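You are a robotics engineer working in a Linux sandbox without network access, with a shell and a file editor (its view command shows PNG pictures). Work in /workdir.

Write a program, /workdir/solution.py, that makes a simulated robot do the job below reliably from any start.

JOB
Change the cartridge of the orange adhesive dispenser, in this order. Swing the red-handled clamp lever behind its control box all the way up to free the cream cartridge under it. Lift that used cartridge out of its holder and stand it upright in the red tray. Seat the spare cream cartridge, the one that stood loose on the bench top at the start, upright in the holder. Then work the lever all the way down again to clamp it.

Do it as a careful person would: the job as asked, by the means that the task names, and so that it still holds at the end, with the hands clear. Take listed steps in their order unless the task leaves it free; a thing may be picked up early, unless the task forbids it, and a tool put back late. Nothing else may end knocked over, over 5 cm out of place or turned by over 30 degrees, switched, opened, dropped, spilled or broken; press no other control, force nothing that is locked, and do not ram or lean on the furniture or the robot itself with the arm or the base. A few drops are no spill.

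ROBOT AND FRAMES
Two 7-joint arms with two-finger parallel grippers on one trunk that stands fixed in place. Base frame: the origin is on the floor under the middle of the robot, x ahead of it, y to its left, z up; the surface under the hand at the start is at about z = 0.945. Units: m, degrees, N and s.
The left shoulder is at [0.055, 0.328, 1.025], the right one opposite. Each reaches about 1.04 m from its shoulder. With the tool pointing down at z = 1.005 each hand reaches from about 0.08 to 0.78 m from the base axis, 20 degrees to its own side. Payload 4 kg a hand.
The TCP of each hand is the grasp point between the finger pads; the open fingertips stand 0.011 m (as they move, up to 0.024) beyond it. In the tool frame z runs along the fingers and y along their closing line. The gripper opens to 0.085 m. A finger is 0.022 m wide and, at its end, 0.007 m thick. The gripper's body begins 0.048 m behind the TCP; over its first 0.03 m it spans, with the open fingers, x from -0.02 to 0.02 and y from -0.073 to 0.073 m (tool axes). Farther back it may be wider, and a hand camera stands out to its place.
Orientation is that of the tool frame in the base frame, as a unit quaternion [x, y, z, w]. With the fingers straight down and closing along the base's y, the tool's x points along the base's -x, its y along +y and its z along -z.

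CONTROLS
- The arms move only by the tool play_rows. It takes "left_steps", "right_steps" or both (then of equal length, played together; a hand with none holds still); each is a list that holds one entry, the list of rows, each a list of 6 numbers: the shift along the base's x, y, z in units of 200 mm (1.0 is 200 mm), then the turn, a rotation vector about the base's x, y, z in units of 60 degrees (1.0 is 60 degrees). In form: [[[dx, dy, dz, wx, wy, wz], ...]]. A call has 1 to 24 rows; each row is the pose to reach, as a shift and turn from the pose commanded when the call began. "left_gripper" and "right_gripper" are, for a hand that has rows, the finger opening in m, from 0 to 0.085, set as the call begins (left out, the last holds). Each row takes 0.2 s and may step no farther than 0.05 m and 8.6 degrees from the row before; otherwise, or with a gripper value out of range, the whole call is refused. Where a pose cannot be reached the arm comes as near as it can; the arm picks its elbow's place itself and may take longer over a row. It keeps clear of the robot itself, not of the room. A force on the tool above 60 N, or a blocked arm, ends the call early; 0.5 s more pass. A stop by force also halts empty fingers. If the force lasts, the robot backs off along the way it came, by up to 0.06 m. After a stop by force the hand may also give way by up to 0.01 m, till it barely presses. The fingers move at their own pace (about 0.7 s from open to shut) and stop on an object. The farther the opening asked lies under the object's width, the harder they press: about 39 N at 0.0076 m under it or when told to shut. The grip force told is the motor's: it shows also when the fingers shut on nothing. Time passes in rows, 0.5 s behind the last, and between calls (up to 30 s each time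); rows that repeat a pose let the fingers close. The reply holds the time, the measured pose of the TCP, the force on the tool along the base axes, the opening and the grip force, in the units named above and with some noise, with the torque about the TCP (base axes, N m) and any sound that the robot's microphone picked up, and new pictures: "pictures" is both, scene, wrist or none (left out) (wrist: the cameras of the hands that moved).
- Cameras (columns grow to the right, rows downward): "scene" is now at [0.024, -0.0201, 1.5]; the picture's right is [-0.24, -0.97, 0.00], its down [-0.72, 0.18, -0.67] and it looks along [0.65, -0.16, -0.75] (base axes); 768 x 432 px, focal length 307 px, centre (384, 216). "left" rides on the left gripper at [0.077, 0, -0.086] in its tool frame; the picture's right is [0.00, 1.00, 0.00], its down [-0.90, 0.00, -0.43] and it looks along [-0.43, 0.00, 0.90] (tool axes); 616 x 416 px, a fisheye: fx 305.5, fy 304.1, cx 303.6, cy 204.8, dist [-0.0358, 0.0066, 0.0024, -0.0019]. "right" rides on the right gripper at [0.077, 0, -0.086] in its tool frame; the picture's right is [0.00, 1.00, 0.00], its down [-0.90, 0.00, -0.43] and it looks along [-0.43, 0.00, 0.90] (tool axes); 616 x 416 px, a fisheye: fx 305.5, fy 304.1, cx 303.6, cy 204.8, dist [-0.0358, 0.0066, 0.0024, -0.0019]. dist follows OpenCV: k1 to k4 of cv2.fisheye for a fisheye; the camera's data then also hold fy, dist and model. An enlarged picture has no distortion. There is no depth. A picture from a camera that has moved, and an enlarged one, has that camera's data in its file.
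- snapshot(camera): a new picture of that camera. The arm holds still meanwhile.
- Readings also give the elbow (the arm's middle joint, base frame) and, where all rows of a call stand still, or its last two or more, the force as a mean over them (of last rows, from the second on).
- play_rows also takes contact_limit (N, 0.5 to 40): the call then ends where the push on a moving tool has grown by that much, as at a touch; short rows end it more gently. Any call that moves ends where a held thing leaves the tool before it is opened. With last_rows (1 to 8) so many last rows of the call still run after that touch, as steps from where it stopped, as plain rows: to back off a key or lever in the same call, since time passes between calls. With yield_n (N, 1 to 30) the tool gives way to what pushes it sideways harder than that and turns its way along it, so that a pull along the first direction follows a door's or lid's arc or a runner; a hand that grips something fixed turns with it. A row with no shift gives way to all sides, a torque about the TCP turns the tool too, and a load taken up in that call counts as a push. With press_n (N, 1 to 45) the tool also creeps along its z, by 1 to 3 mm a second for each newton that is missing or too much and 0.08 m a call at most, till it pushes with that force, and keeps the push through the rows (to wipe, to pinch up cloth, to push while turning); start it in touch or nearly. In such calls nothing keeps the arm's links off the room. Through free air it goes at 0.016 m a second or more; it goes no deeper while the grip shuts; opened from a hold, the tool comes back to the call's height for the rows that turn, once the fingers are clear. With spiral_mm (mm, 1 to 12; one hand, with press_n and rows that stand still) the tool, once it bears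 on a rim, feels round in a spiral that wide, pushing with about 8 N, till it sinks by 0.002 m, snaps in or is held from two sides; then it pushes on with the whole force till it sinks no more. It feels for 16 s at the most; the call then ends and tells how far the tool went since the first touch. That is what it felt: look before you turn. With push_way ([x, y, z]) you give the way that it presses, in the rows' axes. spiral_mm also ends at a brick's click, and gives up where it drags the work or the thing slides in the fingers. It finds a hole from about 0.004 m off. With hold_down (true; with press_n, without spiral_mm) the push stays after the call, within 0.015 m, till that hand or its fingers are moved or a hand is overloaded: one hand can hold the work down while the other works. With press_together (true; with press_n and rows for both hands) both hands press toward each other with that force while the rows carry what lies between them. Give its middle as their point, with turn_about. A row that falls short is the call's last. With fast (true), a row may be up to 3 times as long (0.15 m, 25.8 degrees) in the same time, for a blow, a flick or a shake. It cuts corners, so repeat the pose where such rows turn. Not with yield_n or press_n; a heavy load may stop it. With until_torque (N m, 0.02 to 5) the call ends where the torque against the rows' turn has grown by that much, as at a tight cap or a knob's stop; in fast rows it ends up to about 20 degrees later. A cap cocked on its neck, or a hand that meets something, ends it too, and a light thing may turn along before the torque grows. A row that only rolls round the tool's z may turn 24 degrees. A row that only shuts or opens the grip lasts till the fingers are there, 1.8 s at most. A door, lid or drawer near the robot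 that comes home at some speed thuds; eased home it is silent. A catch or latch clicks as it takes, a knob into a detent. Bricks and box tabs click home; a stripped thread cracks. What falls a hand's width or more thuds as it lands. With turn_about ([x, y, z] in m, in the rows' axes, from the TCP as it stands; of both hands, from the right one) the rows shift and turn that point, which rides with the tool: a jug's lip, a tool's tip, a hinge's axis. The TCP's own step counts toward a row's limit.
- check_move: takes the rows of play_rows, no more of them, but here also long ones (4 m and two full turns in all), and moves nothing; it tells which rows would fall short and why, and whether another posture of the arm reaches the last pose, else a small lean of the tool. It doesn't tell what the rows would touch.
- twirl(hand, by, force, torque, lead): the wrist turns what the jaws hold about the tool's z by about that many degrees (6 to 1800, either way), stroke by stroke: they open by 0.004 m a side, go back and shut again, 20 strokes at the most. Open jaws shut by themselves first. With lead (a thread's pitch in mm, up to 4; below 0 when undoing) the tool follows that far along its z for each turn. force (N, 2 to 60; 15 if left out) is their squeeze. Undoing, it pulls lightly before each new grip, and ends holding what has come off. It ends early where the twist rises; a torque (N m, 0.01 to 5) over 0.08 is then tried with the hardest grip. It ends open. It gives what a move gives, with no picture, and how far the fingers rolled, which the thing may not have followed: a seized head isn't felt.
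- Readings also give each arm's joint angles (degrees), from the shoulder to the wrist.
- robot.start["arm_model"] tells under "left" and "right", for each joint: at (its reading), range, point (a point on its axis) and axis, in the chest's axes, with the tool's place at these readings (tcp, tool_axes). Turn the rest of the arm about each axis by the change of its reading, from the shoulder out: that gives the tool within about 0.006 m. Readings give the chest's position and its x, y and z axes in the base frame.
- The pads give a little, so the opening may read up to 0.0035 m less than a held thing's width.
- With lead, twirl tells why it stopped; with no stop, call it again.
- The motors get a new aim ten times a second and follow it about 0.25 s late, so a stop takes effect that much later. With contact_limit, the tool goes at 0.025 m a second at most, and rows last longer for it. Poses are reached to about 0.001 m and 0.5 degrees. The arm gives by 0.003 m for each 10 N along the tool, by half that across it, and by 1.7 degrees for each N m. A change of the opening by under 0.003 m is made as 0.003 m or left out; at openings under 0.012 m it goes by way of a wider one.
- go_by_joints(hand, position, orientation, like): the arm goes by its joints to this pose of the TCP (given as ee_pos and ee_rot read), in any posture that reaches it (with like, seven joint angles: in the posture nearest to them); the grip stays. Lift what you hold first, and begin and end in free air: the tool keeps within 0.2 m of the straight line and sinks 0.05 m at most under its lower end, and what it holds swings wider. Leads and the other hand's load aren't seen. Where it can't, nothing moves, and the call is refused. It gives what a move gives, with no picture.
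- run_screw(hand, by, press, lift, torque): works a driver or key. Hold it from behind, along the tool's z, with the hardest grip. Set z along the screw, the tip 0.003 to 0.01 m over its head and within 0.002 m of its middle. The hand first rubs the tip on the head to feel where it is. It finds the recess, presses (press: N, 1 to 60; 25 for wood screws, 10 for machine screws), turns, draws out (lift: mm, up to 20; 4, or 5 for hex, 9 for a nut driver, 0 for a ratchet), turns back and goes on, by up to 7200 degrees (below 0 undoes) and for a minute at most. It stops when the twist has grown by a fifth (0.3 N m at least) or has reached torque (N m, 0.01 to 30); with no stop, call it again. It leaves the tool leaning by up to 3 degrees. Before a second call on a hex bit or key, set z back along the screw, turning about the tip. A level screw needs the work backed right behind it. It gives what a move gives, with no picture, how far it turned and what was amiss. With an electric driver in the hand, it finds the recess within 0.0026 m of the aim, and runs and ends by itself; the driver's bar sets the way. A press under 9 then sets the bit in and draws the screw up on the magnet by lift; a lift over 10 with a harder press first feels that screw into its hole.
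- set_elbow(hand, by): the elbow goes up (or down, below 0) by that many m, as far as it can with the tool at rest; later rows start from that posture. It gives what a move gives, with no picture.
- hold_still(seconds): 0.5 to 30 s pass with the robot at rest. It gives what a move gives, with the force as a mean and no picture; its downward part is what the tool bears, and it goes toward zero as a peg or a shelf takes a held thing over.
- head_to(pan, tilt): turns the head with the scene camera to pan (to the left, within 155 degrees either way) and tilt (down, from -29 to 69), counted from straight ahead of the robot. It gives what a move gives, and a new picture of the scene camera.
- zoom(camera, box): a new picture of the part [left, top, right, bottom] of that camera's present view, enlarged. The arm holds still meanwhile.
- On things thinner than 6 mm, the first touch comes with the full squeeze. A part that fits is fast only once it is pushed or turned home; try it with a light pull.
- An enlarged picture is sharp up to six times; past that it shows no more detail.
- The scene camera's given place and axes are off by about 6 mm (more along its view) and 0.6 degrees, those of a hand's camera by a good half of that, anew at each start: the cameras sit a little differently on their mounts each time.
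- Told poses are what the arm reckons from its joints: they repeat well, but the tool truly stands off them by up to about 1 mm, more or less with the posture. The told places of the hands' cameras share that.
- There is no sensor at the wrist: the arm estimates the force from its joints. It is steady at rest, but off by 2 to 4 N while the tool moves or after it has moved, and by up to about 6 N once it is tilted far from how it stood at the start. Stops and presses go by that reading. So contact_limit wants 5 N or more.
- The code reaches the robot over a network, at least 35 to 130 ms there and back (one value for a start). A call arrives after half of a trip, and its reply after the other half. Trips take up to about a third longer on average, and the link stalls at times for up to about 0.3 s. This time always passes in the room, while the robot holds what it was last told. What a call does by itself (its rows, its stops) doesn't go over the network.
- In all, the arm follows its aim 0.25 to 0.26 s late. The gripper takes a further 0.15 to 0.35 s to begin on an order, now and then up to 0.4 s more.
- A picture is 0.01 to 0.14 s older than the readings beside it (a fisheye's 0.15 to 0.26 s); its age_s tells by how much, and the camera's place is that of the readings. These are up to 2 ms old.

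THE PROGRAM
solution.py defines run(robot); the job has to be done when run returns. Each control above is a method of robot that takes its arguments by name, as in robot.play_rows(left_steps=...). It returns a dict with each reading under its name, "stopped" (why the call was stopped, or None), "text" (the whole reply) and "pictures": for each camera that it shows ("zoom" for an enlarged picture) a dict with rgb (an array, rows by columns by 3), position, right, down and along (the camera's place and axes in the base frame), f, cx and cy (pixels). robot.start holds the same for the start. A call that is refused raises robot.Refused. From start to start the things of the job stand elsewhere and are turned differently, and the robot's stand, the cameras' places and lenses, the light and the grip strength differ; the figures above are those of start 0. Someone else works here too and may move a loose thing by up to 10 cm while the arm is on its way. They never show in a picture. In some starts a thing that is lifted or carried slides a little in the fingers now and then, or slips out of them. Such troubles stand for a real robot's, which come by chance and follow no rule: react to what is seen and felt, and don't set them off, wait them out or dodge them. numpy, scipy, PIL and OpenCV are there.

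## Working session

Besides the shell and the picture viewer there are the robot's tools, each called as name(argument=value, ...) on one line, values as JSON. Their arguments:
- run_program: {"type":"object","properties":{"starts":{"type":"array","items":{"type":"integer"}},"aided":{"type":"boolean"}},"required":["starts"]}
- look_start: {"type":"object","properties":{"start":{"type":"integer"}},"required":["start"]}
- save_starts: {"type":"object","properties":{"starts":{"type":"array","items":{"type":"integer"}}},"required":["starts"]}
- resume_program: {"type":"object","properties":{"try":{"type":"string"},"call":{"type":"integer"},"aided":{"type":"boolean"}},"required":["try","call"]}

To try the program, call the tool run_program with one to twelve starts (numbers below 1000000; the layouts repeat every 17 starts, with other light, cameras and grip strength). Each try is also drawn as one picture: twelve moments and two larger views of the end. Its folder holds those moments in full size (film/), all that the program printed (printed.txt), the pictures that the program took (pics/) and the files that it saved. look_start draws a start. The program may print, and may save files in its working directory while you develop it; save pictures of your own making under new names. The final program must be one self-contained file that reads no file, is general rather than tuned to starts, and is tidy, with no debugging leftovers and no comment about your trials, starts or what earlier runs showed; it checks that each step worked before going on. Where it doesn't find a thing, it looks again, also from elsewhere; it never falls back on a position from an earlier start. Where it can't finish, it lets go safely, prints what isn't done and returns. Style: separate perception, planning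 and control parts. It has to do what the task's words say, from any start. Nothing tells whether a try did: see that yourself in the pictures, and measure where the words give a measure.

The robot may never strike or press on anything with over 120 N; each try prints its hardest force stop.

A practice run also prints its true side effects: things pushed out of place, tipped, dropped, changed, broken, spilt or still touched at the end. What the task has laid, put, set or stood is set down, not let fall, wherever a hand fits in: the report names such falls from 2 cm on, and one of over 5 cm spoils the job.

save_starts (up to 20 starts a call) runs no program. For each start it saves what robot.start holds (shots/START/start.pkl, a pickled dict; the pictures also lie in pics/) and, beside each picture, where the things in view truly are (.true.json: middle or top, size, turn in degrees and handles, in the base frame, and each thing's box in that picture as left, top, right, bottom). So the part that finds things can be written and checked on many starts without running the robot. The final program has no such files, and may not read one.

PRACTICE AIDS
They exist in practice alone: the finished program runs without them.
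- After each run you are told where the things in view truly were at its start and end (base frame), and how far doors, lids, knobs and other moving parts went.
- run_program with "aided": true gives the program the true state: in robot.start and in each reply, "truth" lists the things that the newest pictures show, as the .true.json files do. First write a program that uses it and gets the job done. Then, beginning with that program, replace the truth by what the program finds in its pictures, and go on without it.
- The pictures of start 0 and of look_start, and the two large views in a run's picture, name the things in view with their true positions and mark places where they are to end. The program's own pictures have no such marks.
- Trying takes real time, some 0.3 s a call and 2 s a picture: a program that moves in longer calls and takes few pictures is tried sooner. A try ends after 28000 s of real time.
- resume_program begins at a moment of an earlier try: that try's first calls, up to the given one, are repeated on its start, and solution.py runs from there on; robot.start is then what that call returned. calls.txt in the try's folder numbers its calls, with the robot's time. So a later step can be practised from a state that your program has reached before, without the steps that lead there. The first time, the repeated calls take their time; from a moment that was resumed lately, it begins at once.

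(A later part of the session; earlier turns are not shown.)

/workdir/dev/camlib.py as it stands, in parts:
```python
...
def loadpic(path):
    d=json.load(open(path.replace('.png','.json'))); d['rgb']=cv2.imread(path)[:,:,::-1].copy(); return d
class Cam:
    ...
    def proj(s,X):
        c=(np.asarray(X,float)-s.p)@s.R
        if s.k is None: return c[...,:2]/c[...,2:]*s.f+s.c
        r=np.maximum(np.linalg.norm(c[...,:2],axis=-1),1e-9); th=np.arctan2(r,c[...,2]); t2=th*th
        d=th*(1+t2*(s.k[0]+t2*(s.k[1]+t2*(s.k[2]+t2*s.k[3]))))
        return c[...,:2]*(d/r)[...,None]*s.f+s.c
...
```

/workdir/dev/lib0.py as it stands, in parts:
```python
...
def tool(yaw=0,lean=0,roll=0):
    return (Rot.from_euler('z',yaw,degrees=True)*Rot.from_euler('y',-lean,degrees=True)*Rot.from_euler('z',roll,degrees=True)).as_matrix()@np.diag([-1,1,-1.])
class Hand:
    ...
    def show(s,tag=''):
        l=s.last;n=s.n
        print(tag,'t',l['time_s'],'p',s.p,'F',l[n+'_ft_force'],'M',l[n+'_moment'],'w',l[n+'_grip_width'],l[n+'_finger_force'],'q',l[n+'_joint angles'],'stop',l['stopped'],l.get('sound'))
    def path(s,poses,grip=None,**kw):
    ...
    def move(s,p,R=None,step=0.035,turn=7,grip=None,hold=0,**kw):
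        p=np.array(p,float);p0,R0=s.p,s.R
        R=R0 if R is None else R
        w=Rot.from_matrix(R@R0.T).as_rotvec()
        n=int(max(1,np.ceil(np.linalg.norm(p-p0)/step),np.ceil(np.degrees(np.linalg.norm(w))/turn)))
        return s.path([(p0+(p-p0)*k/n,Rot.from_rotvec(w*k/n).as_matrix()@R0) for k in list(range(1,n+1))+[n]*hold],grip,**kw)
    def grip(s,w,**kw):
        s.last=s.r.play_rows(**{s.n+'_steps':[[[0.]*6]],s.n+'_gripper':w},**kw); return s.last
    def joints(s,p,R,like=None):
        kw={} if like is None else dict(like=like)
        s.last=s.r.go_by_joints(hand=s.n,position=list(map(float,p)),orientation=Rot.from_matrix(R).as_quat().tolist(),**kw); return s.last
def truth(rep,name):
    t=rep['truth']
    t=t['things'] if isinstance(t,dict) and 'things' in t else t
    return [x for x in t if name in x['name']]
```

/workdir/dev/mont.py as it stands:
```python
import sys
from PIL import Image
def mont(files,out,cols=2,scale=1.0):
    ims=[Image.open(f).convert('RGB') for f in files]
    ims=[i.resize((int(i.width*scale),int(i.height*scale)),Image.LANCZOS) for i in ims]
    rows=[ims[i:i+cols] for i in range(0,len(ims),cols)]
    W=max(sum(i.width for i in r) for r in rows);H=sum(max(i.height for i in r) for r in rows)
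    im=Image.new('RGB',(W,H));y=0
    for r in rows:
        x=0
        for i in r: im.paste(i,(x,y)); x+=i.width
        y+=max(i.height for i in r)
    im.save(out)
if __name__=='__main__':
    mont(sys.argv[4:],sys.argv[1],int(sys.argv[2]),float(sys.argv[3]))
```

```bash
cd /workdir/runs/003_start4; grep -v '^$' printed.txt | cut -c1-210 | head -48
```

```text
survey t 21.3 p [ 0.4002 -0.1198  1.2203] F [1.0, -0.7, -0.5] M [0.06, -0.06, 0.05] w 0.0852 0.0 q [27.4, 7.6, -10.8, 67.2, 7.7, 97.5, 143.5] stop None None
pre t 25.1 p [ 0.5095 -0.2198  1.1316] F [0.2, -1.8, 0.6] M [0.34, -0.48, 0.17] w 0.0504 0.0 q [-47.8, -19.4, -58.7, 128.5, 28.4, 1.4, 42.4] stop None None
at t 27.8 p [ 0.5977 -0.2193  1.0614] F [-3.5, -2.4, 13.4] M [0.35, 0.46, 0.25] w 0.0496 0.0 q [-105.3, -22.4, -107.9, 125.0, 27.9, -15.2, 42.5] stop None None
grip t 29.4 p [ 0.5979 -0.219   1.0551] F [2.7, 0.3, 1.8] M [0.24, -0.13, 0.23] w 0.0196 32.8 q [-105.5, -24.5, -107.3, 126.3, 26.7, -18.4, 42.5] stop None None
up10 t 30.8 p [ 0.5984 -0.2189  1.0761] F [-1.1, 1.5, -4.6] M [0.22, -0.45, 0.23] w 0.0192 32.5 q [-103.9, -19.2, -108.2, 122.4, 29.4, -9.6, 42.8] stop None None
up20 t 32.2 p [ 0.6042 -0.219   1.1005] F [-4.5, 1.2, -5.7] M [0.47, -0.22, 0.26] w 0.0187 32.8 q [-105.4, -14.2, -112.4, 117.5, 31.8, -0.6, 43.3] stop None None
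up30 t 33.5 p [ 0.6167 -0.2192  1.1246] F [-4.8, 1.6, -3.7] M [0.32, -0.31, 0.4] w 0.0196 32.9 q [-116.7, -9.8, -126.2, 111.9, 31.5, 7.3, 46.8] stop None None
up40 t 34.9 p [ 0.6303 -0.2196  1.1425] F [-3.2, 3.5, -3.0] M [0.21, -0.33, 0.3] w 0.0196 33.2 q [-130.5, -8.4, -140.6, 106.2, 21.9, 13.9, 58.3] stop None None
up50 t 36.2 p [ 0.6475 -0.2195  1.1601] F [-2.5, 3.1, -1.8] M [0.21, -0.35, 0.41] w 0.0187 32.4 q [-137.3, -9.6, -146.5, 99.6, 13.4, 20.1, 67.4] stop None None
up60 t 37.6 p [ 0.666  -0.2197  1.173 ] F [-5.0, 2.2, -1.2] M [0.19, -0.02, 0.46] w 0.0192 32.8 q [-143.2, -11.7, -150.7, 92.7, 5.6, 26.4, 75.6] stop None None
up70 t 38.9 p [ 0.689  -0.2199  1.1837] F [-4.0, 3.0, -1.7] M [0.3, -0.27, 0.47] w 0.0196 33.1 q [-143.4, -15.5, -147.6, 85.1, -2.3, 32.2, 82.4] stop None None
up80 t 40.3 p [ 0.7123 -0.2201  1.1902] F [-3.8, 1.9, -2.3] M [0.39, -0.55, 0.46] w 0.0192 32.9 q [-145.5, -19.0, -146.5, 79.1, -8.7, 36.0, 87.6] stop None None
up90 t 41.6 p [ 0.7333 -0.2201  1.1925] F [-4.2, 2.4, -2.4] M [0.21, -0.26, 0.58] w 0.0187 32.7 q [-147.2, -23.6, -144.2, 70.7, -14.4, 43.5, 91.1] stop None None
up100 t 43.0 p [ 0.7583 -0.2203  1.1898] F [-9.0, 0.7, -0.4] M [0.16, -0.21, 0.38] w 0.0196 32.9 q [-150.5, -28.0, -144.8, 63.6, -16.6, 48.0, 91.7] stop None None
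[{'name': 'adhesive coupling lever', 'centre': [0.747, -0.183, 1.146], 'handles': [[0.759, -0.216, 1.19]], 'moves': 'turns', 'axis': [0.0, -1.0, 0.0], 'pivot': [0.735, -0.17, 1.055], 'now': -0.0, 'shut_open': [
open t 44.7 p [ 0.7582 -0.2204  1.1898] F [-0.8, -3.1, 1.0] M [0.36, -0.55, 0.39] w 0.0499 0.1 q [-150.3, -27.9, -144.7, 63.7, -16.7, 47.9, 91.8] stop None None
[{'name': 'adhesive coupling lever', 'centre': [0.747, -0.183, 1.146], 'handles': [[0.759, -0.216, 1.19]], 'moves': 'turns', 'axis': [0.0, -1.0, 0.0], 'pivot': [0.735, -0.17, 1.055], 'now': -0.0, 'shut_open': [
pre t 49.3 p [ 0.56   -0.1706  1.1505] F [1.2, -1.2, 1.8] M [0.2, -0.02, 0.17] w 0.0848 0.1 q [-138.1, -13.6, -150.6, 78.3, -0.6, 65.4, 165.8] stop None None
pre t 50.7 p [ 0.6272 -0.1699  1.0614] F [-0.1, -1.7, 0.0] M [0.34, -0.2, 0.15] w 0.0848 0.0 q [-144.6, -24.2, -152.0, 80.4, -7.6, 53.6, 171.4] stop None None
at t 52.6 p [ 0.6597 -0.1698  0.9906] F [0.0, -0.7, 0.4] M [0.22, -0.29, 0.22] w 0.0848 0.1 q [-148.4, -30.9, -154.6, 83.0, -11.2, 44.2, 173.6] stop None None
grip t 54.7 p [ 0.6598 -0.1698  0.9906] F [0.3, -1.0, 0.4] M [0.28, -0.26, 0.24] w 0.0559 33.0 q [-148.4, -30.9, -154.6, 83.0, -11.2, 44.1, 173.6] stop None None
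lift t 56.4 p [ 0.6595 -0.1697  1.0503] F [0.8, -2.4, -4.3] M [0.44, -0.36, 0.16] w 0.0559 32.4 q [-147.6, -28.6, -152.7, 75.6, -10.2, 54.0, 173.5] stop None None
lift t 57.6 p [ 0.64   -0.1704  1.1401] F [-0.1, -1.6, -3.8] M [0.34, -0.34, 0.16] w 0.0559 33.0 q [-147.0, -24.7, -152.2, 64.8, -7.4, 68.5, 171.6] stop None None
over tray t 63.4 p [0.3396 0.232  1.1347] F [-1.1, -0.5, -3.8] M [-0.07, -0.3, 0.24] w 0.0559 32.1 q [-98.8, -31.5, -154.0, 54.6, -0.6, 74.9, 148.5] stop None None
over tray t 65.8 p [0.3371 0.2345 0.9937] F [0.8, -1.1, -3.6] M [0.3, -0.14, 0.31] w 0.0559 32.6 q [-94.8, -35.1, -151.4, 75.8, -3.2, 51.3, 147.5] stop None None
down t 67.9 p [0.3382 0.2337 0.9749] F [0.2, 0.1, -1.9] M [-0.17, -0.27, 0.18] w 0.0559 32.8 q [-94.5, -36.1, -151.0, 78.0, -4.1, 48.3, 147.9] stop stopped in row 8 (right hand): the force on the tool changed b
open t 69.3 p [0.3382 0.2337 0.975 ] F [0.3, 0.2, 0.7] M [-0.11, -0.26, 0.25] w 0.0852 0.0 q [-94.5, -36.1, -151.0, 78.0, -4.1, 48.3, 147.9] stop None None
over spare t 82.1 p [ 0.2392 -0.2133  1.1705] F [1.2, -0.4, -1.2] M [0.16, -0.07, 0.13] w 0.0852 0.1 q [-87.8, 13.1, -158.4, 99.4, 28.2, 102.2, 69.0] stop None None
pre t 83.5 p [ 0.2131 -0.1896  1.0423] F [1.3, -1.1, -0.6] M [0.3, -0.12, 0.05] w 0.0852 0.1 q [-76.4, 7.5, -151.0, 119.0, 25.7, 81.2, 54.8] stop None None
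at t 85.4 p [ 0.2375 -0.2131  0.9706] F [0.1, -1.2, -0.2] M [0.14, -0.29, 0.07] w 0.0852 0.1 q [-77.9, 3.2, -142.1, 130.6, 28.9, 63.1, 56.9] stop None None
grip t 87.3 p [ 0.238 -0.212  0.971] F [1.6, -0.6, 2.8] M [0.04, -0.11, 0.1] w 0.0564 33.0 q [-77.8, 3.1, -142.0, 130.5, 28.8, 63.2, 57.1] stop None None
lift t 89.0 p [ 0.2377 -0.2135  1.1393] F [0.6, -1.7, -4.4] M [0.31, -0.3, 0.29] w 0.0564 32.7 q [-77.9, 13.8, -151.3, 104.9, 29.0, 98.6, 63.4] stop None None
over t 92.3 p [ 0.6405 -0.1703  1.1401] F [0.1, -2.1, -5.6] M [0.29, -0.48, 0.21] w 0.0559 32.5 q [-142.1, -25.9, -142.4, 65.0, -13.8, 68.9, 175.7] stop None None
over t 93.7 p [ 0.6594 -0.17    1.0493] F [1.0, -1.8, -3.8] M [0.24, -0.21, 0.2] w 0.0559 32.5 q [-144.8, -29.4, -148.1, 75.6, -12.8, 54.4, 175.0] stop None None
down t 96.0 p [ 0.6598 -0.1699  1.028 ] F [-0.4, -1.9, -2.7] M [0.24, -0.29, 0.15] w 0.0559 32.6 q [-145.7, -30.0, -150.0, 78.1, -12.4, 51.0, 174.7] stop stopped in row 8 (right hand): the force on the tool cha
grip t 106.7 p [ 0.7581 -0.2203  1.1899] F [0.1, -2.2, 0.4] M [0.09, -0.22, 0.67] w 0.0196 32.9 q [-144.8, -30.2, -132.2, 63.7, -28.5, 50.0, 98.9] stop None None
dn90 t 108.0 p [ 0.7357 -0.2202  1.1926] F [1.6, -3.4, 0.3] M [0.37, -0.39, 0.53] w 0.0192 32.9 q [-139.4, -26.6, -129.7, 71.0, -26.3, 44.5, 98.6] stop None None
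dn80 t 109.4 p [ 0.7114 -0.2202  1.1918] F [3.8, -2.6, 2.0] M [0.22, -0.66, -0.04] w 0.0192 32.7 q [-133.5, -22.8, -127.0, 78.6, -23.8, 38.5, 97.9] stop None None
dn70 t 110.8 p [ 0.6876 -0.2203  1.1852] F [0.9, -2.4, 5.1] M [0.08, -0.77, 0.38] w 0.0196 32.9 q [-128.4, -19.6, -124.6, 84.8, -21.5, 34.3, 97.0] stop None None
dn60 t 112.1 p [ 0.6659 -0.2202  1.1739] F [-3.3, -3.4, 5.5] M [0.39, -0.77, 0.11] w 0.0192 33.0 q [-123.6, -16.3, -123.5, 91.9, -16.9, 27.9, 93.8] stop None None
dn50 t 113.5 p [ 0.6471 -0.2201  1.1598] F [-2.0, -2.2, 7.2] M [-0.09, -0.75, 0.08] w 0.0187 32.3 q [-116.5, -14.4, -119.2, 99.5, -13.6, 19.9, 90.7] stop None None
dn40 t 114.8 p [ 0.63   -0.22    1.1402] F [-0.9, -4.7, 2.5] M [0.19, -0.84, 0.41] w 0.0196 32.7 q [-111.0, -13.5, -115.4, 105.9, -11.6, 13.6, 88.4] stop None None
dn30 t 116.2 p [ 0.617  -0.22    1.1221] F [2.9, -4.4, 1.3] M [0.12, -0.41, 0.27] w 0.0196 32.6 q [-107.5, -13.4, -113.4, 111.5, -11.1, 7.3, 87.2] stop None None
dn20 t 117.5 p [ 0.6066 -0.22    1.1017] F [3.9, -5.6, -0.3] M [0.21, -0.4, 0.41] w 0.0192 33.2 q [-107.3, -13.7, -114.5, 117.3, -11.3, -0.6, 86.7] stop None None
dn10 t 118.9 p [ 0.6002 -0.2199  1.0806] F [0.6, -5.7, 3.3] M [0.1, -0.73, 0.46] w 0.0192 33.0 q [-111.7, -14.5, -120.2, 123.0, -10.5, -10.3, 84.8] stop None None
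dn7 t 119.8 p [ 0.5989 -0.2202  1.0707] F [3.5, -5.1, 1.8] M [0.18, -0.54, 0.52] w 0.0192 32.7 q [-114.0, -15.1, -122.6, 124.0, -9.5, -11.9, 83.6] stop None None
dn4 t 120.5 p [ 0.5985 -0.22    1.0648] F [2.0, -4.5, 1.8] M [0.09, -0.75, 0.25] w 0.0196 32.3 q [-115.1, -15.7, -123.8, 124.9, -9.1, -13.5, 82.8] stop None None
dn2 t 121.3 p [ 0.5981 -0.22    1.0602] F [2.2, -5.4, 2.1] M [0.11, -0.63, 0.37] w 0.0196 32.9 q [-117.8, -15.9, -126.5, 126.3, -7.4, -16.5, 81.4] stop None None
```

View /workdir/runs/003_start4/film.png

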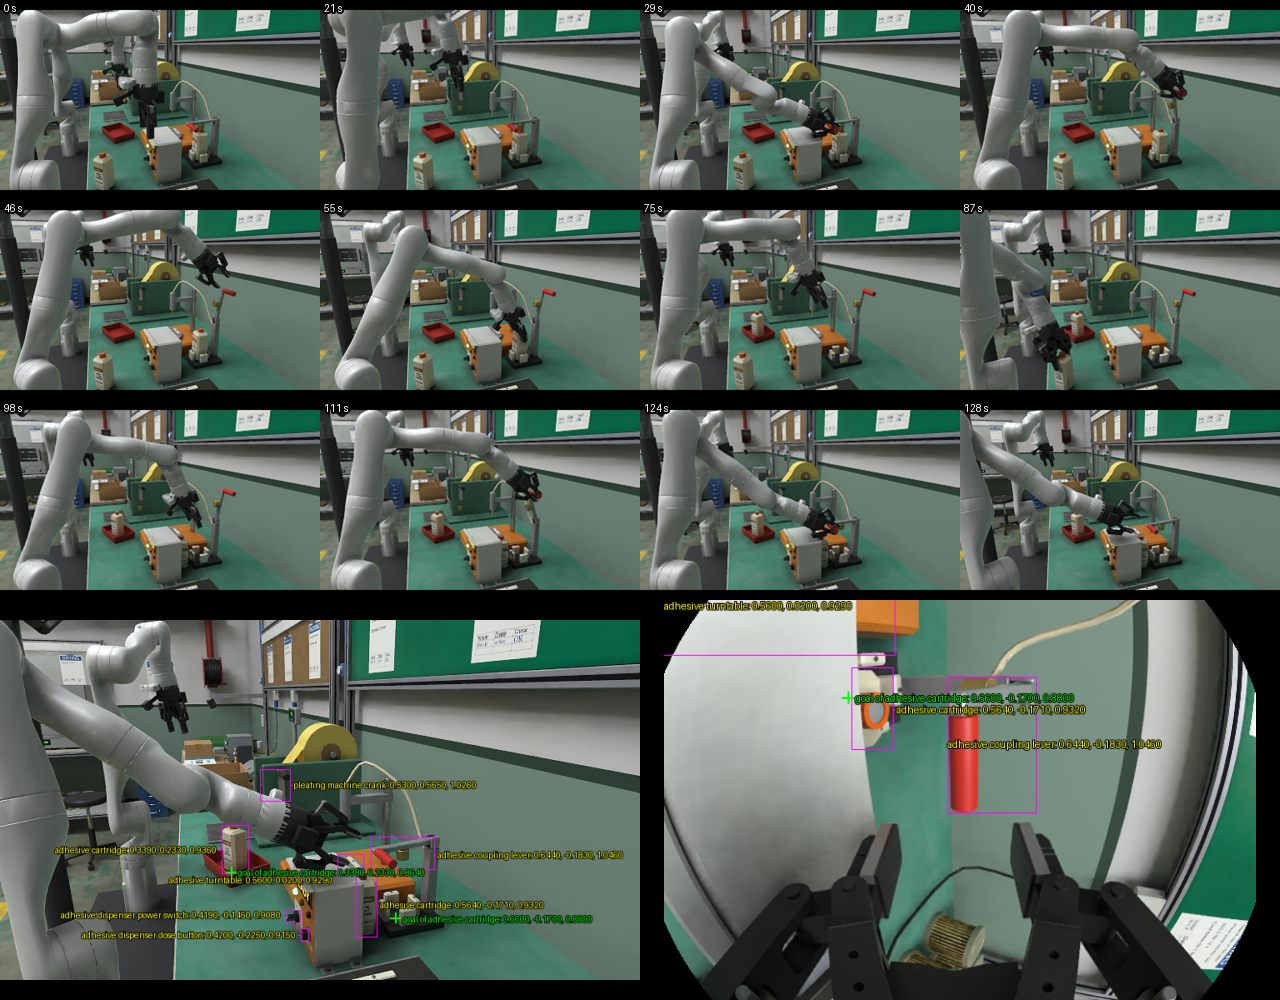

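```bash
cd /workdir/runs/003_start4; ls pics/*.png | xargs -n1 basename | tr '\n' ' '; python3 - <<'EOF'
import json,glob
for f in sorted(glob.glob('pics/*.json')):
    if 'true' in f or 'scene' in f: continue
    d=json.load(open(f)); print(f[5:-5],d['position'],round(d['along'][2],2),end=' | ')
EOF
```

```text
000_left.png 000_right.png 000_scene.png 007_right.png 009_right.png 013_right.png 015_scene.png 016_right.png 029_scene.png 030_right.png 033_right.png 034_scene.png 036_right.png 038_right.png 039_zoom.png 042_right.png 044_right.png 045_scene.png 047_right.png 049_right.png 050_zoom.png 052_right.png 055_right.png 057_right.png 061_right.png 063_right.png 064_zoom.png 068_right.png 070_right.png 071_zoom.png 073_right.png 074_zoom.png 078_right.png 080_right.png 081_zoom.png 083_right.png 086_right.png 088_right.png 091_right.png 093_right.png 095_right.png 099_right.png 126_right.png 127_scene.png 000_left [0.2972, 0.3352, 1.2148] -0.9 | 000_right [0.2978, -0.3353, 1.215] -0.9 | 007_right [0.3101, -0.1197, 1.2913] -0.82 | 009_right [0.4341, -0.1434, 1.1714] -0.42 | 013_right [0.5228, -0.1429, 1.1027] -0.44 | 016_right [0.5223, -0.1423, 1.0953] -0.43 | 030_right [0.6984, -0.143, 1.2498] -0.64 | 033_right [0.6446, -0.1467, 1.3094] -0.63 | 036_right [0.4546, -0.1709, 1.1953] -0.64 | 038_right [0.5216, -0.1704, 1.1067] -0.64 | 039_zoom [0.5215, -0.1704, 1.1067] -0.64 | 042_right [0.5541, -0.1697, 1.0356] -0.64 | 044_right [0.5542, -0.1697, 1.0355] -0.64 | 047_right [0.5539, -0.1701, 1.0953] -0.64 | 049_right [0.5346, -0.1702, 1.1857] -0.64 | 050_zoom [0.5347, -0.1702, 1.1855] -0.64 | 052_right [0.3446, -0.1701, 1.2049] -0.64 | 055_right [0.248, 0.1792, 1.18] -0.64 | 057_right [0.2462, 0.1808, 1.0388] -0.64 | 061_right [0.247, 0.1799, 1.0202] -0.64 | 063_right [0.2134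, 0.1602, 1.102] -0.64 | 064_zoom [0.2133, 0.1603, 1.1021] -0.64 | 068_right [0.4541, -0.171, 1.1942] -0.63 | 070_right [0.5214, -0.1696, 1.1073] -0.64 | 071_zoom [0.5213, -0.1695, 1.1073] -0.64 | 073_right [0.5955, -0.1696, 1.1225] -0.81 | 074_zoom [0.5955, -0.1696, 1.1223] -0.8 | 078_right [0.1621, -0.1408, 1.2153] -0.64 | 080_right [0.1357, -0.1178, 1.0878] -0.64 | 081_zoom [0.1357, -0.1178, 1.088] -0.64 | 083_right [0.1605, -0.1412, 1.0161] -0.64 | 086_right [0.161, -0.1404, 1.0164] -0.64 | 088_right [0.161, -0.1413, 1.1844] -0.64 | 091_right [0.535, -0.1711, 1.1854] -0.64 | 093_right [0.5538, -0.1695, 1.0942] -0.64 | 095_right [0.5544, -0.1691, 1.0731] -0.64 | 099_right [0.5202, -0.1708, 1.1058] -0.64 | 126_right [0.4284, -0.1434, 1.1283] -0.4 | 
```

```bash
cd /workdir/runs/003_start4/pics; python3 /workdir/dev/mont.py /workdir/pics/a.png 3 0.95 038_right.png 042_right.png 044_right.png 049_right.png 055_right.png 063_right.png 070_right.png 078_right.png 080_right.png 086_right.png 091_right.png 095_right.png
```

```text
(no output)
```

View /workdir/pics/a.png

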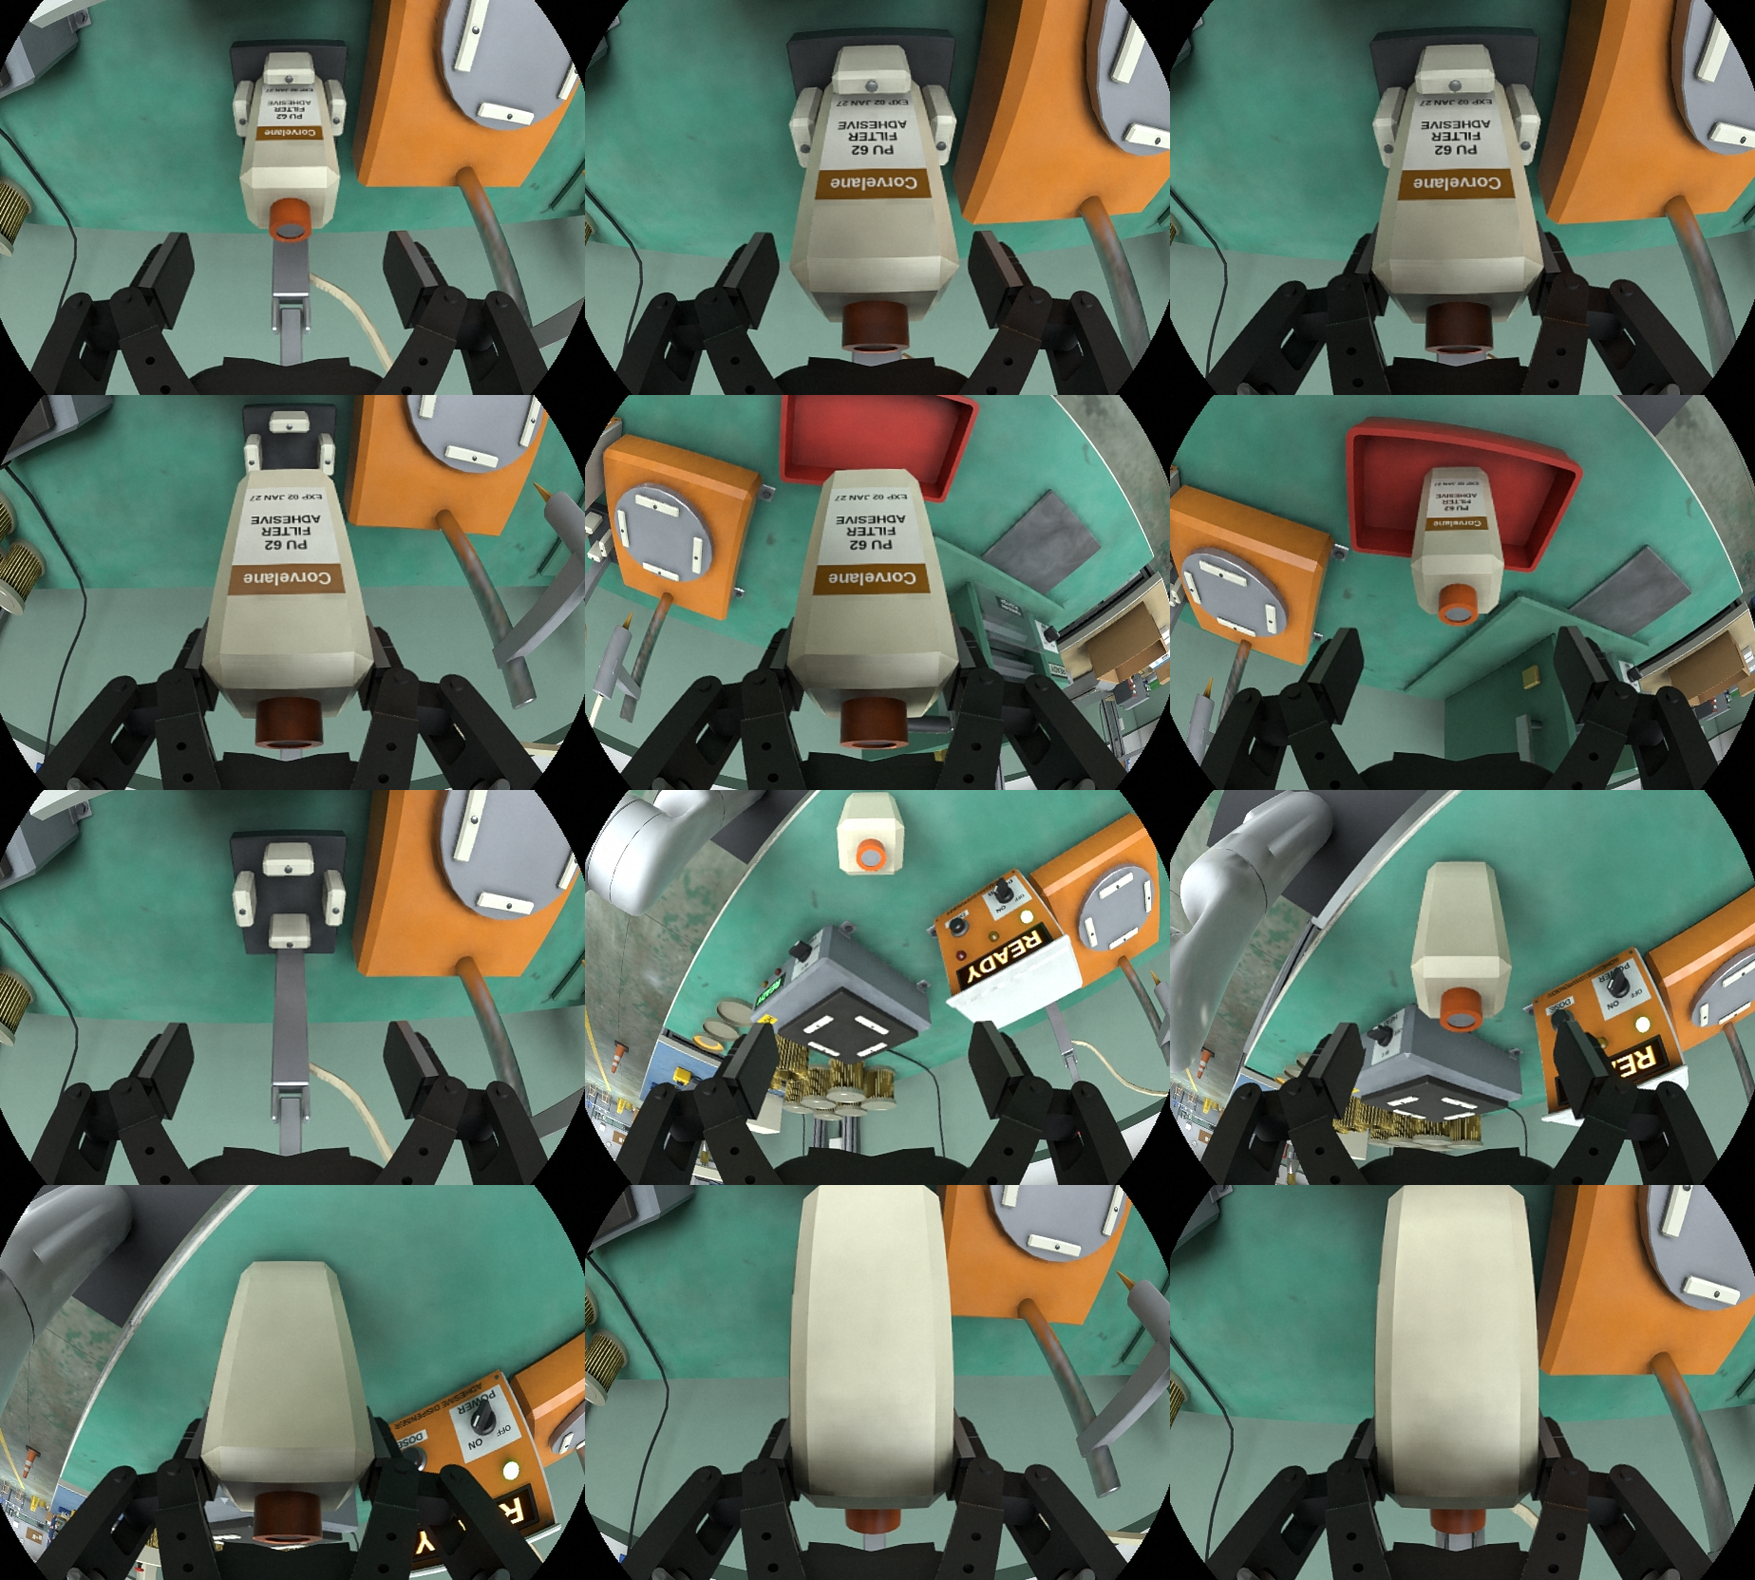

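```bash
cd /workdir/dev; cat > draw.py <<'EOF'
from camlib import *
from PIL import Image
import itertools
def boxedges(lo,hi):
    C=np.array(list(itertools.product(*zip(lo,hi))))
    return [(C[i],C[j]) for i in range(8) for j in range(i) if (C[i]!=C[j]).sum()==1]
def circle(c,r,axis=2,n=32):
    a=np.linspace(0,2*np.pi,n+1); o=[i for i in range(3) if i!=axis]
    P=np.tile(np.array(c,float),(n+1,1)); P[:,o[0]]+=r*np.cos(a); P[:,o[1]]+=r*np.sin(a)
    return list(zip(P[:-1],P[1:]))
def overlay(cam,edges,crop=None,k=2,col=(255,255,0)):
    h,w=cam.rgb.shape[:2]; crop=crop or (0,0,w,h)
    im=cv2.resize(cam.rgb[crop[1]:crop[3],crop[0]:crop[2]],None,fx=k,fy=k,interpolation=cv2.INTER_CUBIC)
    for a,b in edges:
        P=np.linspace(a,b,12); uv=(cam.proj(P)-crop[:2])*k-0.5
        cv2.polylines(im,[np.round(uv*8).astype(np.int32)],False,col,1,cv2.LINE_AA,3)
    return im
def save(ims,cols=2,out='../pics/a.png'):
    rows=[ims[i:i+cols] for i in range(0,len(ims),cols)]
    W=max(sum(i.shape[1] for i in r) for r in rows);H=sum(max(i.shape[0] for i in r) for r in rows)
    o=np.zeros((H,W,3),np.uint8);y=0
    for r in rows:
        x=0
        for i in r: o[y:y+i.shape[0],x:x+i.shape[1]]=i; x+=i.shape[1]
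        y+=max(i.shape[0] for i in r)
    Image.fromarray(o).save(out)
EOF
python3 - <<'EOF'
from draw import *
d='../runs/002_start4/pics/'
H=np.array([0.66,-0.17,0.88])
E=boxedges(H+[-0.23,-0.085,-0.02],H+[-0.125,0.06,0.15])+boxedges(H+[-0.055,-0.05,-0.02],H+[0.095,0.05,0])
E+=circle(H+[-0.062,-0.01,0.175],0.01,1)+circle(H+[-0.062,-0.08,0.175],0.01,1)
ims=[overlay(Cam(loadpic(d+'007_scene.png')),E,(320,230,560,432),3),overlay(Cam(loadpic(d+'006_right.png')),E,(130,60,370,330),2.5)]
E2=boxedges(H+[-0.028,-0.028,0],H+[0.028,0.028,0.127])+circle(H+[0,0,0.145],0.013)+circle(H+[0,0,0.127],0.013)
d='../runs/003_start4/pics/'
ims+=[overlay(Cam(loadpic(d+'039_zoom.png')),E2+E[12:24],None,1.2),overlay(Cam(loadpic(d+'071_zoom.png')),E[12:24]+boxedges(H+[-0.031,-0.031,0],H+[0.031,0.031,0.04]),None,1.2)]
save(ims)
EOF
```

```text
(no output)
```

View /workdir/pics/a.png

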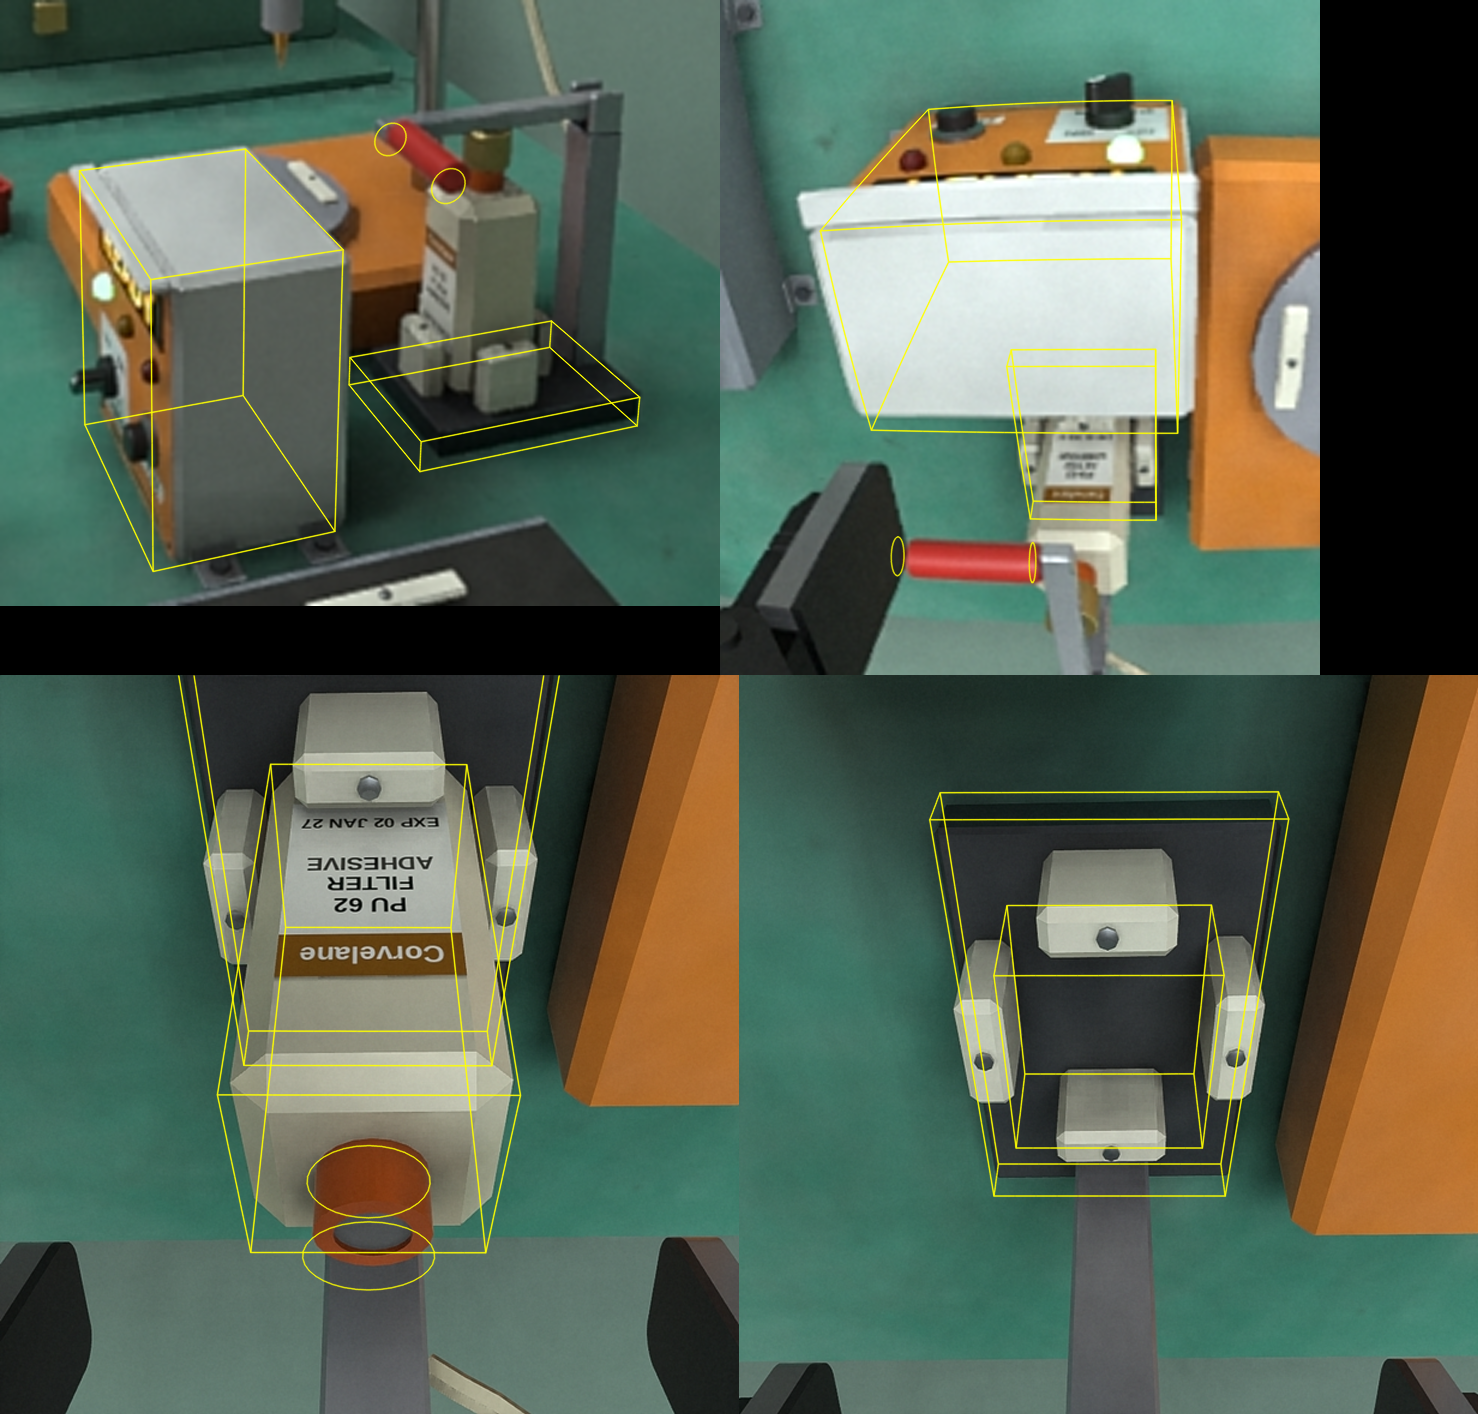

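```bash
cd /workdir/dev; cat > t3.py <<'EOF'
class Stop(Exception): pass
def run(robot):
    log=[]
    try: job(robot,log)
    except Stop as e: print('STOP',e)
    finally: pickle.dump(log,open('log.pkl','wb'))
def job(robot,log):
    st=robot.start
    L=Hand(robot,'left'); H=Hand(robot,'right')
    def snap(tag):
        robot.hold_still(seconds=0.5)
        r=robot.snapshot(camera='right'); d=dict(r['pictures']['right']); d['png']=cv2.imencode('.png',d.pop('rgb'))[1]
        log.append(dict(tag=tag,pic=d,truth=r['truth'],p=H.p,R=H.R,w=H.last['right_grip_width'])); return r
    def mv(tag,p,R=None,**kw):
        H.move(p,R,**kw)
        if H.last['stopped'] or np.linalg.norm(H.p-p)>0.004: H.show('!!'+tag+str(np.round(p,3))); print(H.last['text'].split('time_s')[0])
    def near(r,p):
        c=truth(r,'cartridge')
        return min(c,key=lambda c:np.linalg.norm(np.array(c['centre'])-p)) if c else None
    def held(tag):
        r=snap(tag); c=near(r,H.p+[0,0,-0.038])
        print(tag,'w',H.last['right_grip_width'],None if c is None else (np.array(c['centre'])-H.p+[0,0,0.0375],c['tilt'],c['yaw']))
        if H.last['right_grip_width']<0.05 or c is None or np.linalg.norm(np.array(c['centre'])-H.p+[0,0,0.0375])>0.05:
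            H.show('lost'); H.move(H.p+[-0.03,0,0.05],grip=0.085); print(truth(snap('lost'),'cartridge')); raise Stop('lost at '+tag)
    L.move(L.p+[0,0,0.10]); L.move([0.2,0.58,1.25],tool(30,10)); L.show('park')
    H.move(H.p+[0,0,0.09])
    H.joints([0.36,-0.22,1.21],tool(-10,10),like=[20,5,0,85,10,80,140]); H.show('posture')
    mv('s',[0.40,-0.18,1.22],tool(-5,22)); r=snap('station_a')
    mv('s',[0.40,0.0,1.22],tool(-5,22)); r=snap('station_b')
    lev=truth(r,'lever')[0]; piv=np.array(lev['pivot']); hold=piv+[-0.075,0,-0.175]
    mv('s',[0.28,0.03,1.19],tool(0,0)); r=snap('bench'); H.show('bench')
    sp=[c for c in truth(r,'cartridge') if c['centre'][0]<0.55][0]
    tr=truth(r,'parts tray')[0]; print(sp,tr)
    mv('v1',hold+[-0.09,0.0,0.28],tool(0,28)); snap('near_a'); H.show('near_a')
    mv('v2',hold+[-0.07,0.02,0.29],tool(-10,25,-45)); snap('near_b')
    mv('v3',hold+[-0.06,-0.11,0.28],tool(15,30,-100)); snap('near_c'); H.show('near_c')
    def lp(a):
        a_=np.radians(a); return piv+[-0.137*np.cos(a_),-0.05,0.137*np.sin(a_)], tool(0,40+0.09*a,-90)
    p,R=lp(0)
    mv('pre',p-0.07*R[:,2],R,grip=0.045); snap('near_d')
    mv('at',p,R,step=0.015); H.show('at')
    H.grip(0.0); H.show('grip')
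    for a0 in range(0,100,25):
        H.path([lp(a0+k) for k in (5,10,15,20,25)]); H.show('up%d'%(a0+25))
    snap('lever_held')
    H.grip(0.045)
    p,R=lp(100)
    mv('back',p-0.07*R[:,2],R); print(truth(snap('lever_up'),'lever')[0]['now'])
    g=hold+[0,0,0.11]; R=tool(0,20)
    mv('pre',g+[-0.10,0,0.17],R,grip=0.085); snap('used_far')
    mv('pre',g-0.075*R[:,2],R); snap('used_pre')
    mv('at',g,R,step=0.015); H.show('at'); snap('used_at')
    H.grip(0.0); held('used_grip')
    mv('lift',g+[0,0,0.06],R,step=0.012); held('used_lift')
    mv('lift',g+[-0.07,0,0.18],R); held('used_high'); H.show('high')
    t=np.array(tr['centre']); t[2]=0.864+0.11; Rt=tool(15,20)
    mv('over',[hold[0]-0.31,g[1],g[2]+0.18]); held('used_mid')
    mv('tray',t+[-0.05,-0.01,0.17],Rt); held('used_tray_far')
    tr=truth(log[-1],'parts tray')[0]; print(tr); t=np.array(tr['centre']); t[2]=0.864+0.11
    mv('tray',t+[0,0,0.06],Rt); held('used_tray'); H.show('tray')
    tr=truth(log[-1],'parts tray')[0]; print(tr); t=np.array(tr['centre']); t[2]=0.864+0.11
    mv('tray',t+[0,0,0.06],Rt)
    H.move(t+[0,0,-0.01],Rt,step=0.005,contact_limit=6); H.show('down'); held('used_down')
    H.grip(0.085)
    mv('back',H.p-0.075*Rt[:,2]); snap('used_placed')
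    mv('up',H.p+[0,0,0.10])
    mv('s',[0.28,0.0,1.19],tool(0,0)); r=snap('bench2')
    sp=near(r,sp['centre']); print(sp)
    for k in range(3):
        s=np.array(sp['centre']); s[2]=0.86+0.11; y=(sp['yaw']+60)%90-60; Rs=tool(y,20)
        if k==0: mv('over',s-0.16*Rs[:,2],Rs); sp=near(snap('spare_far'),sp['centre']); print(sp); continue
        mv('pre',s-0.075*Rs[:,2],Rs); sp=near(snap('spare_pre'),sp['centre']); print(sp)
        if np.linalg.norm(np.array(sp['centre'])[:2]-s[:2])<0.004: break
    mv('at',s,Rs,step=0.015); H.show('at'); snap('spare_at')
    H.grip(0.0); held('spare_grip')
    mv('lift',s+[0,0,0.04],Rs); held('spare_lift')
    mv('lift',[min(s[0],hold[0]-0.31),s[1],g[2]+0.18],Rs); held('spare_high')
    mv('over',g+[-0.07,0,0.18],R); held('spare_mid')
    mv('over',g+[0,0,0.06],R); held('spare_over'); H.show('over')
    c=near(log[-1],H.p); off=np.array(c['centre'])-H.p+[0,0,0.0375]
    H.move(g-off+[0,0,0.06]); H.move(g-off+[0,0,-0.01],R,step=0.005,contact_limit=8); H.show('down'); held('spare_down')
    if H.p[2]+off[2]>g[2]+0.005: raise Stop('not seated')
    H.grip(0.085); mv('back',g-0.075*R[:,2],R); snap('spare_seated')
    mv('back',g+[-0.10,0,0.17],R)
    p,R=lp(100)
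    mv('pre',p-0.07*R[:,2],R,grip=0.045); snap('lever_up2'); mv('at',p,R,step=0.015); H.grip(0); H.show('grip')
    for a0 in range(100,10,-30):
        H.path([lp(a0-k) for k in (5,10,15,20,25,30)]); H.show('dn%d'%(a0-30))
    for a in (5,2,0,-1,-2):
        H.path([lp(a)]); H.show('dn%d'%a)
    H.grip(0.045); p,R=lp(0); mv('back',p-0.07*R[:,2],R); snap('lever_down')
    mv('back',H.p+[-0.1,0,0.08])
EOF
cat lib0.py t3.py > ../solution.py
```

```text
(no output)
```

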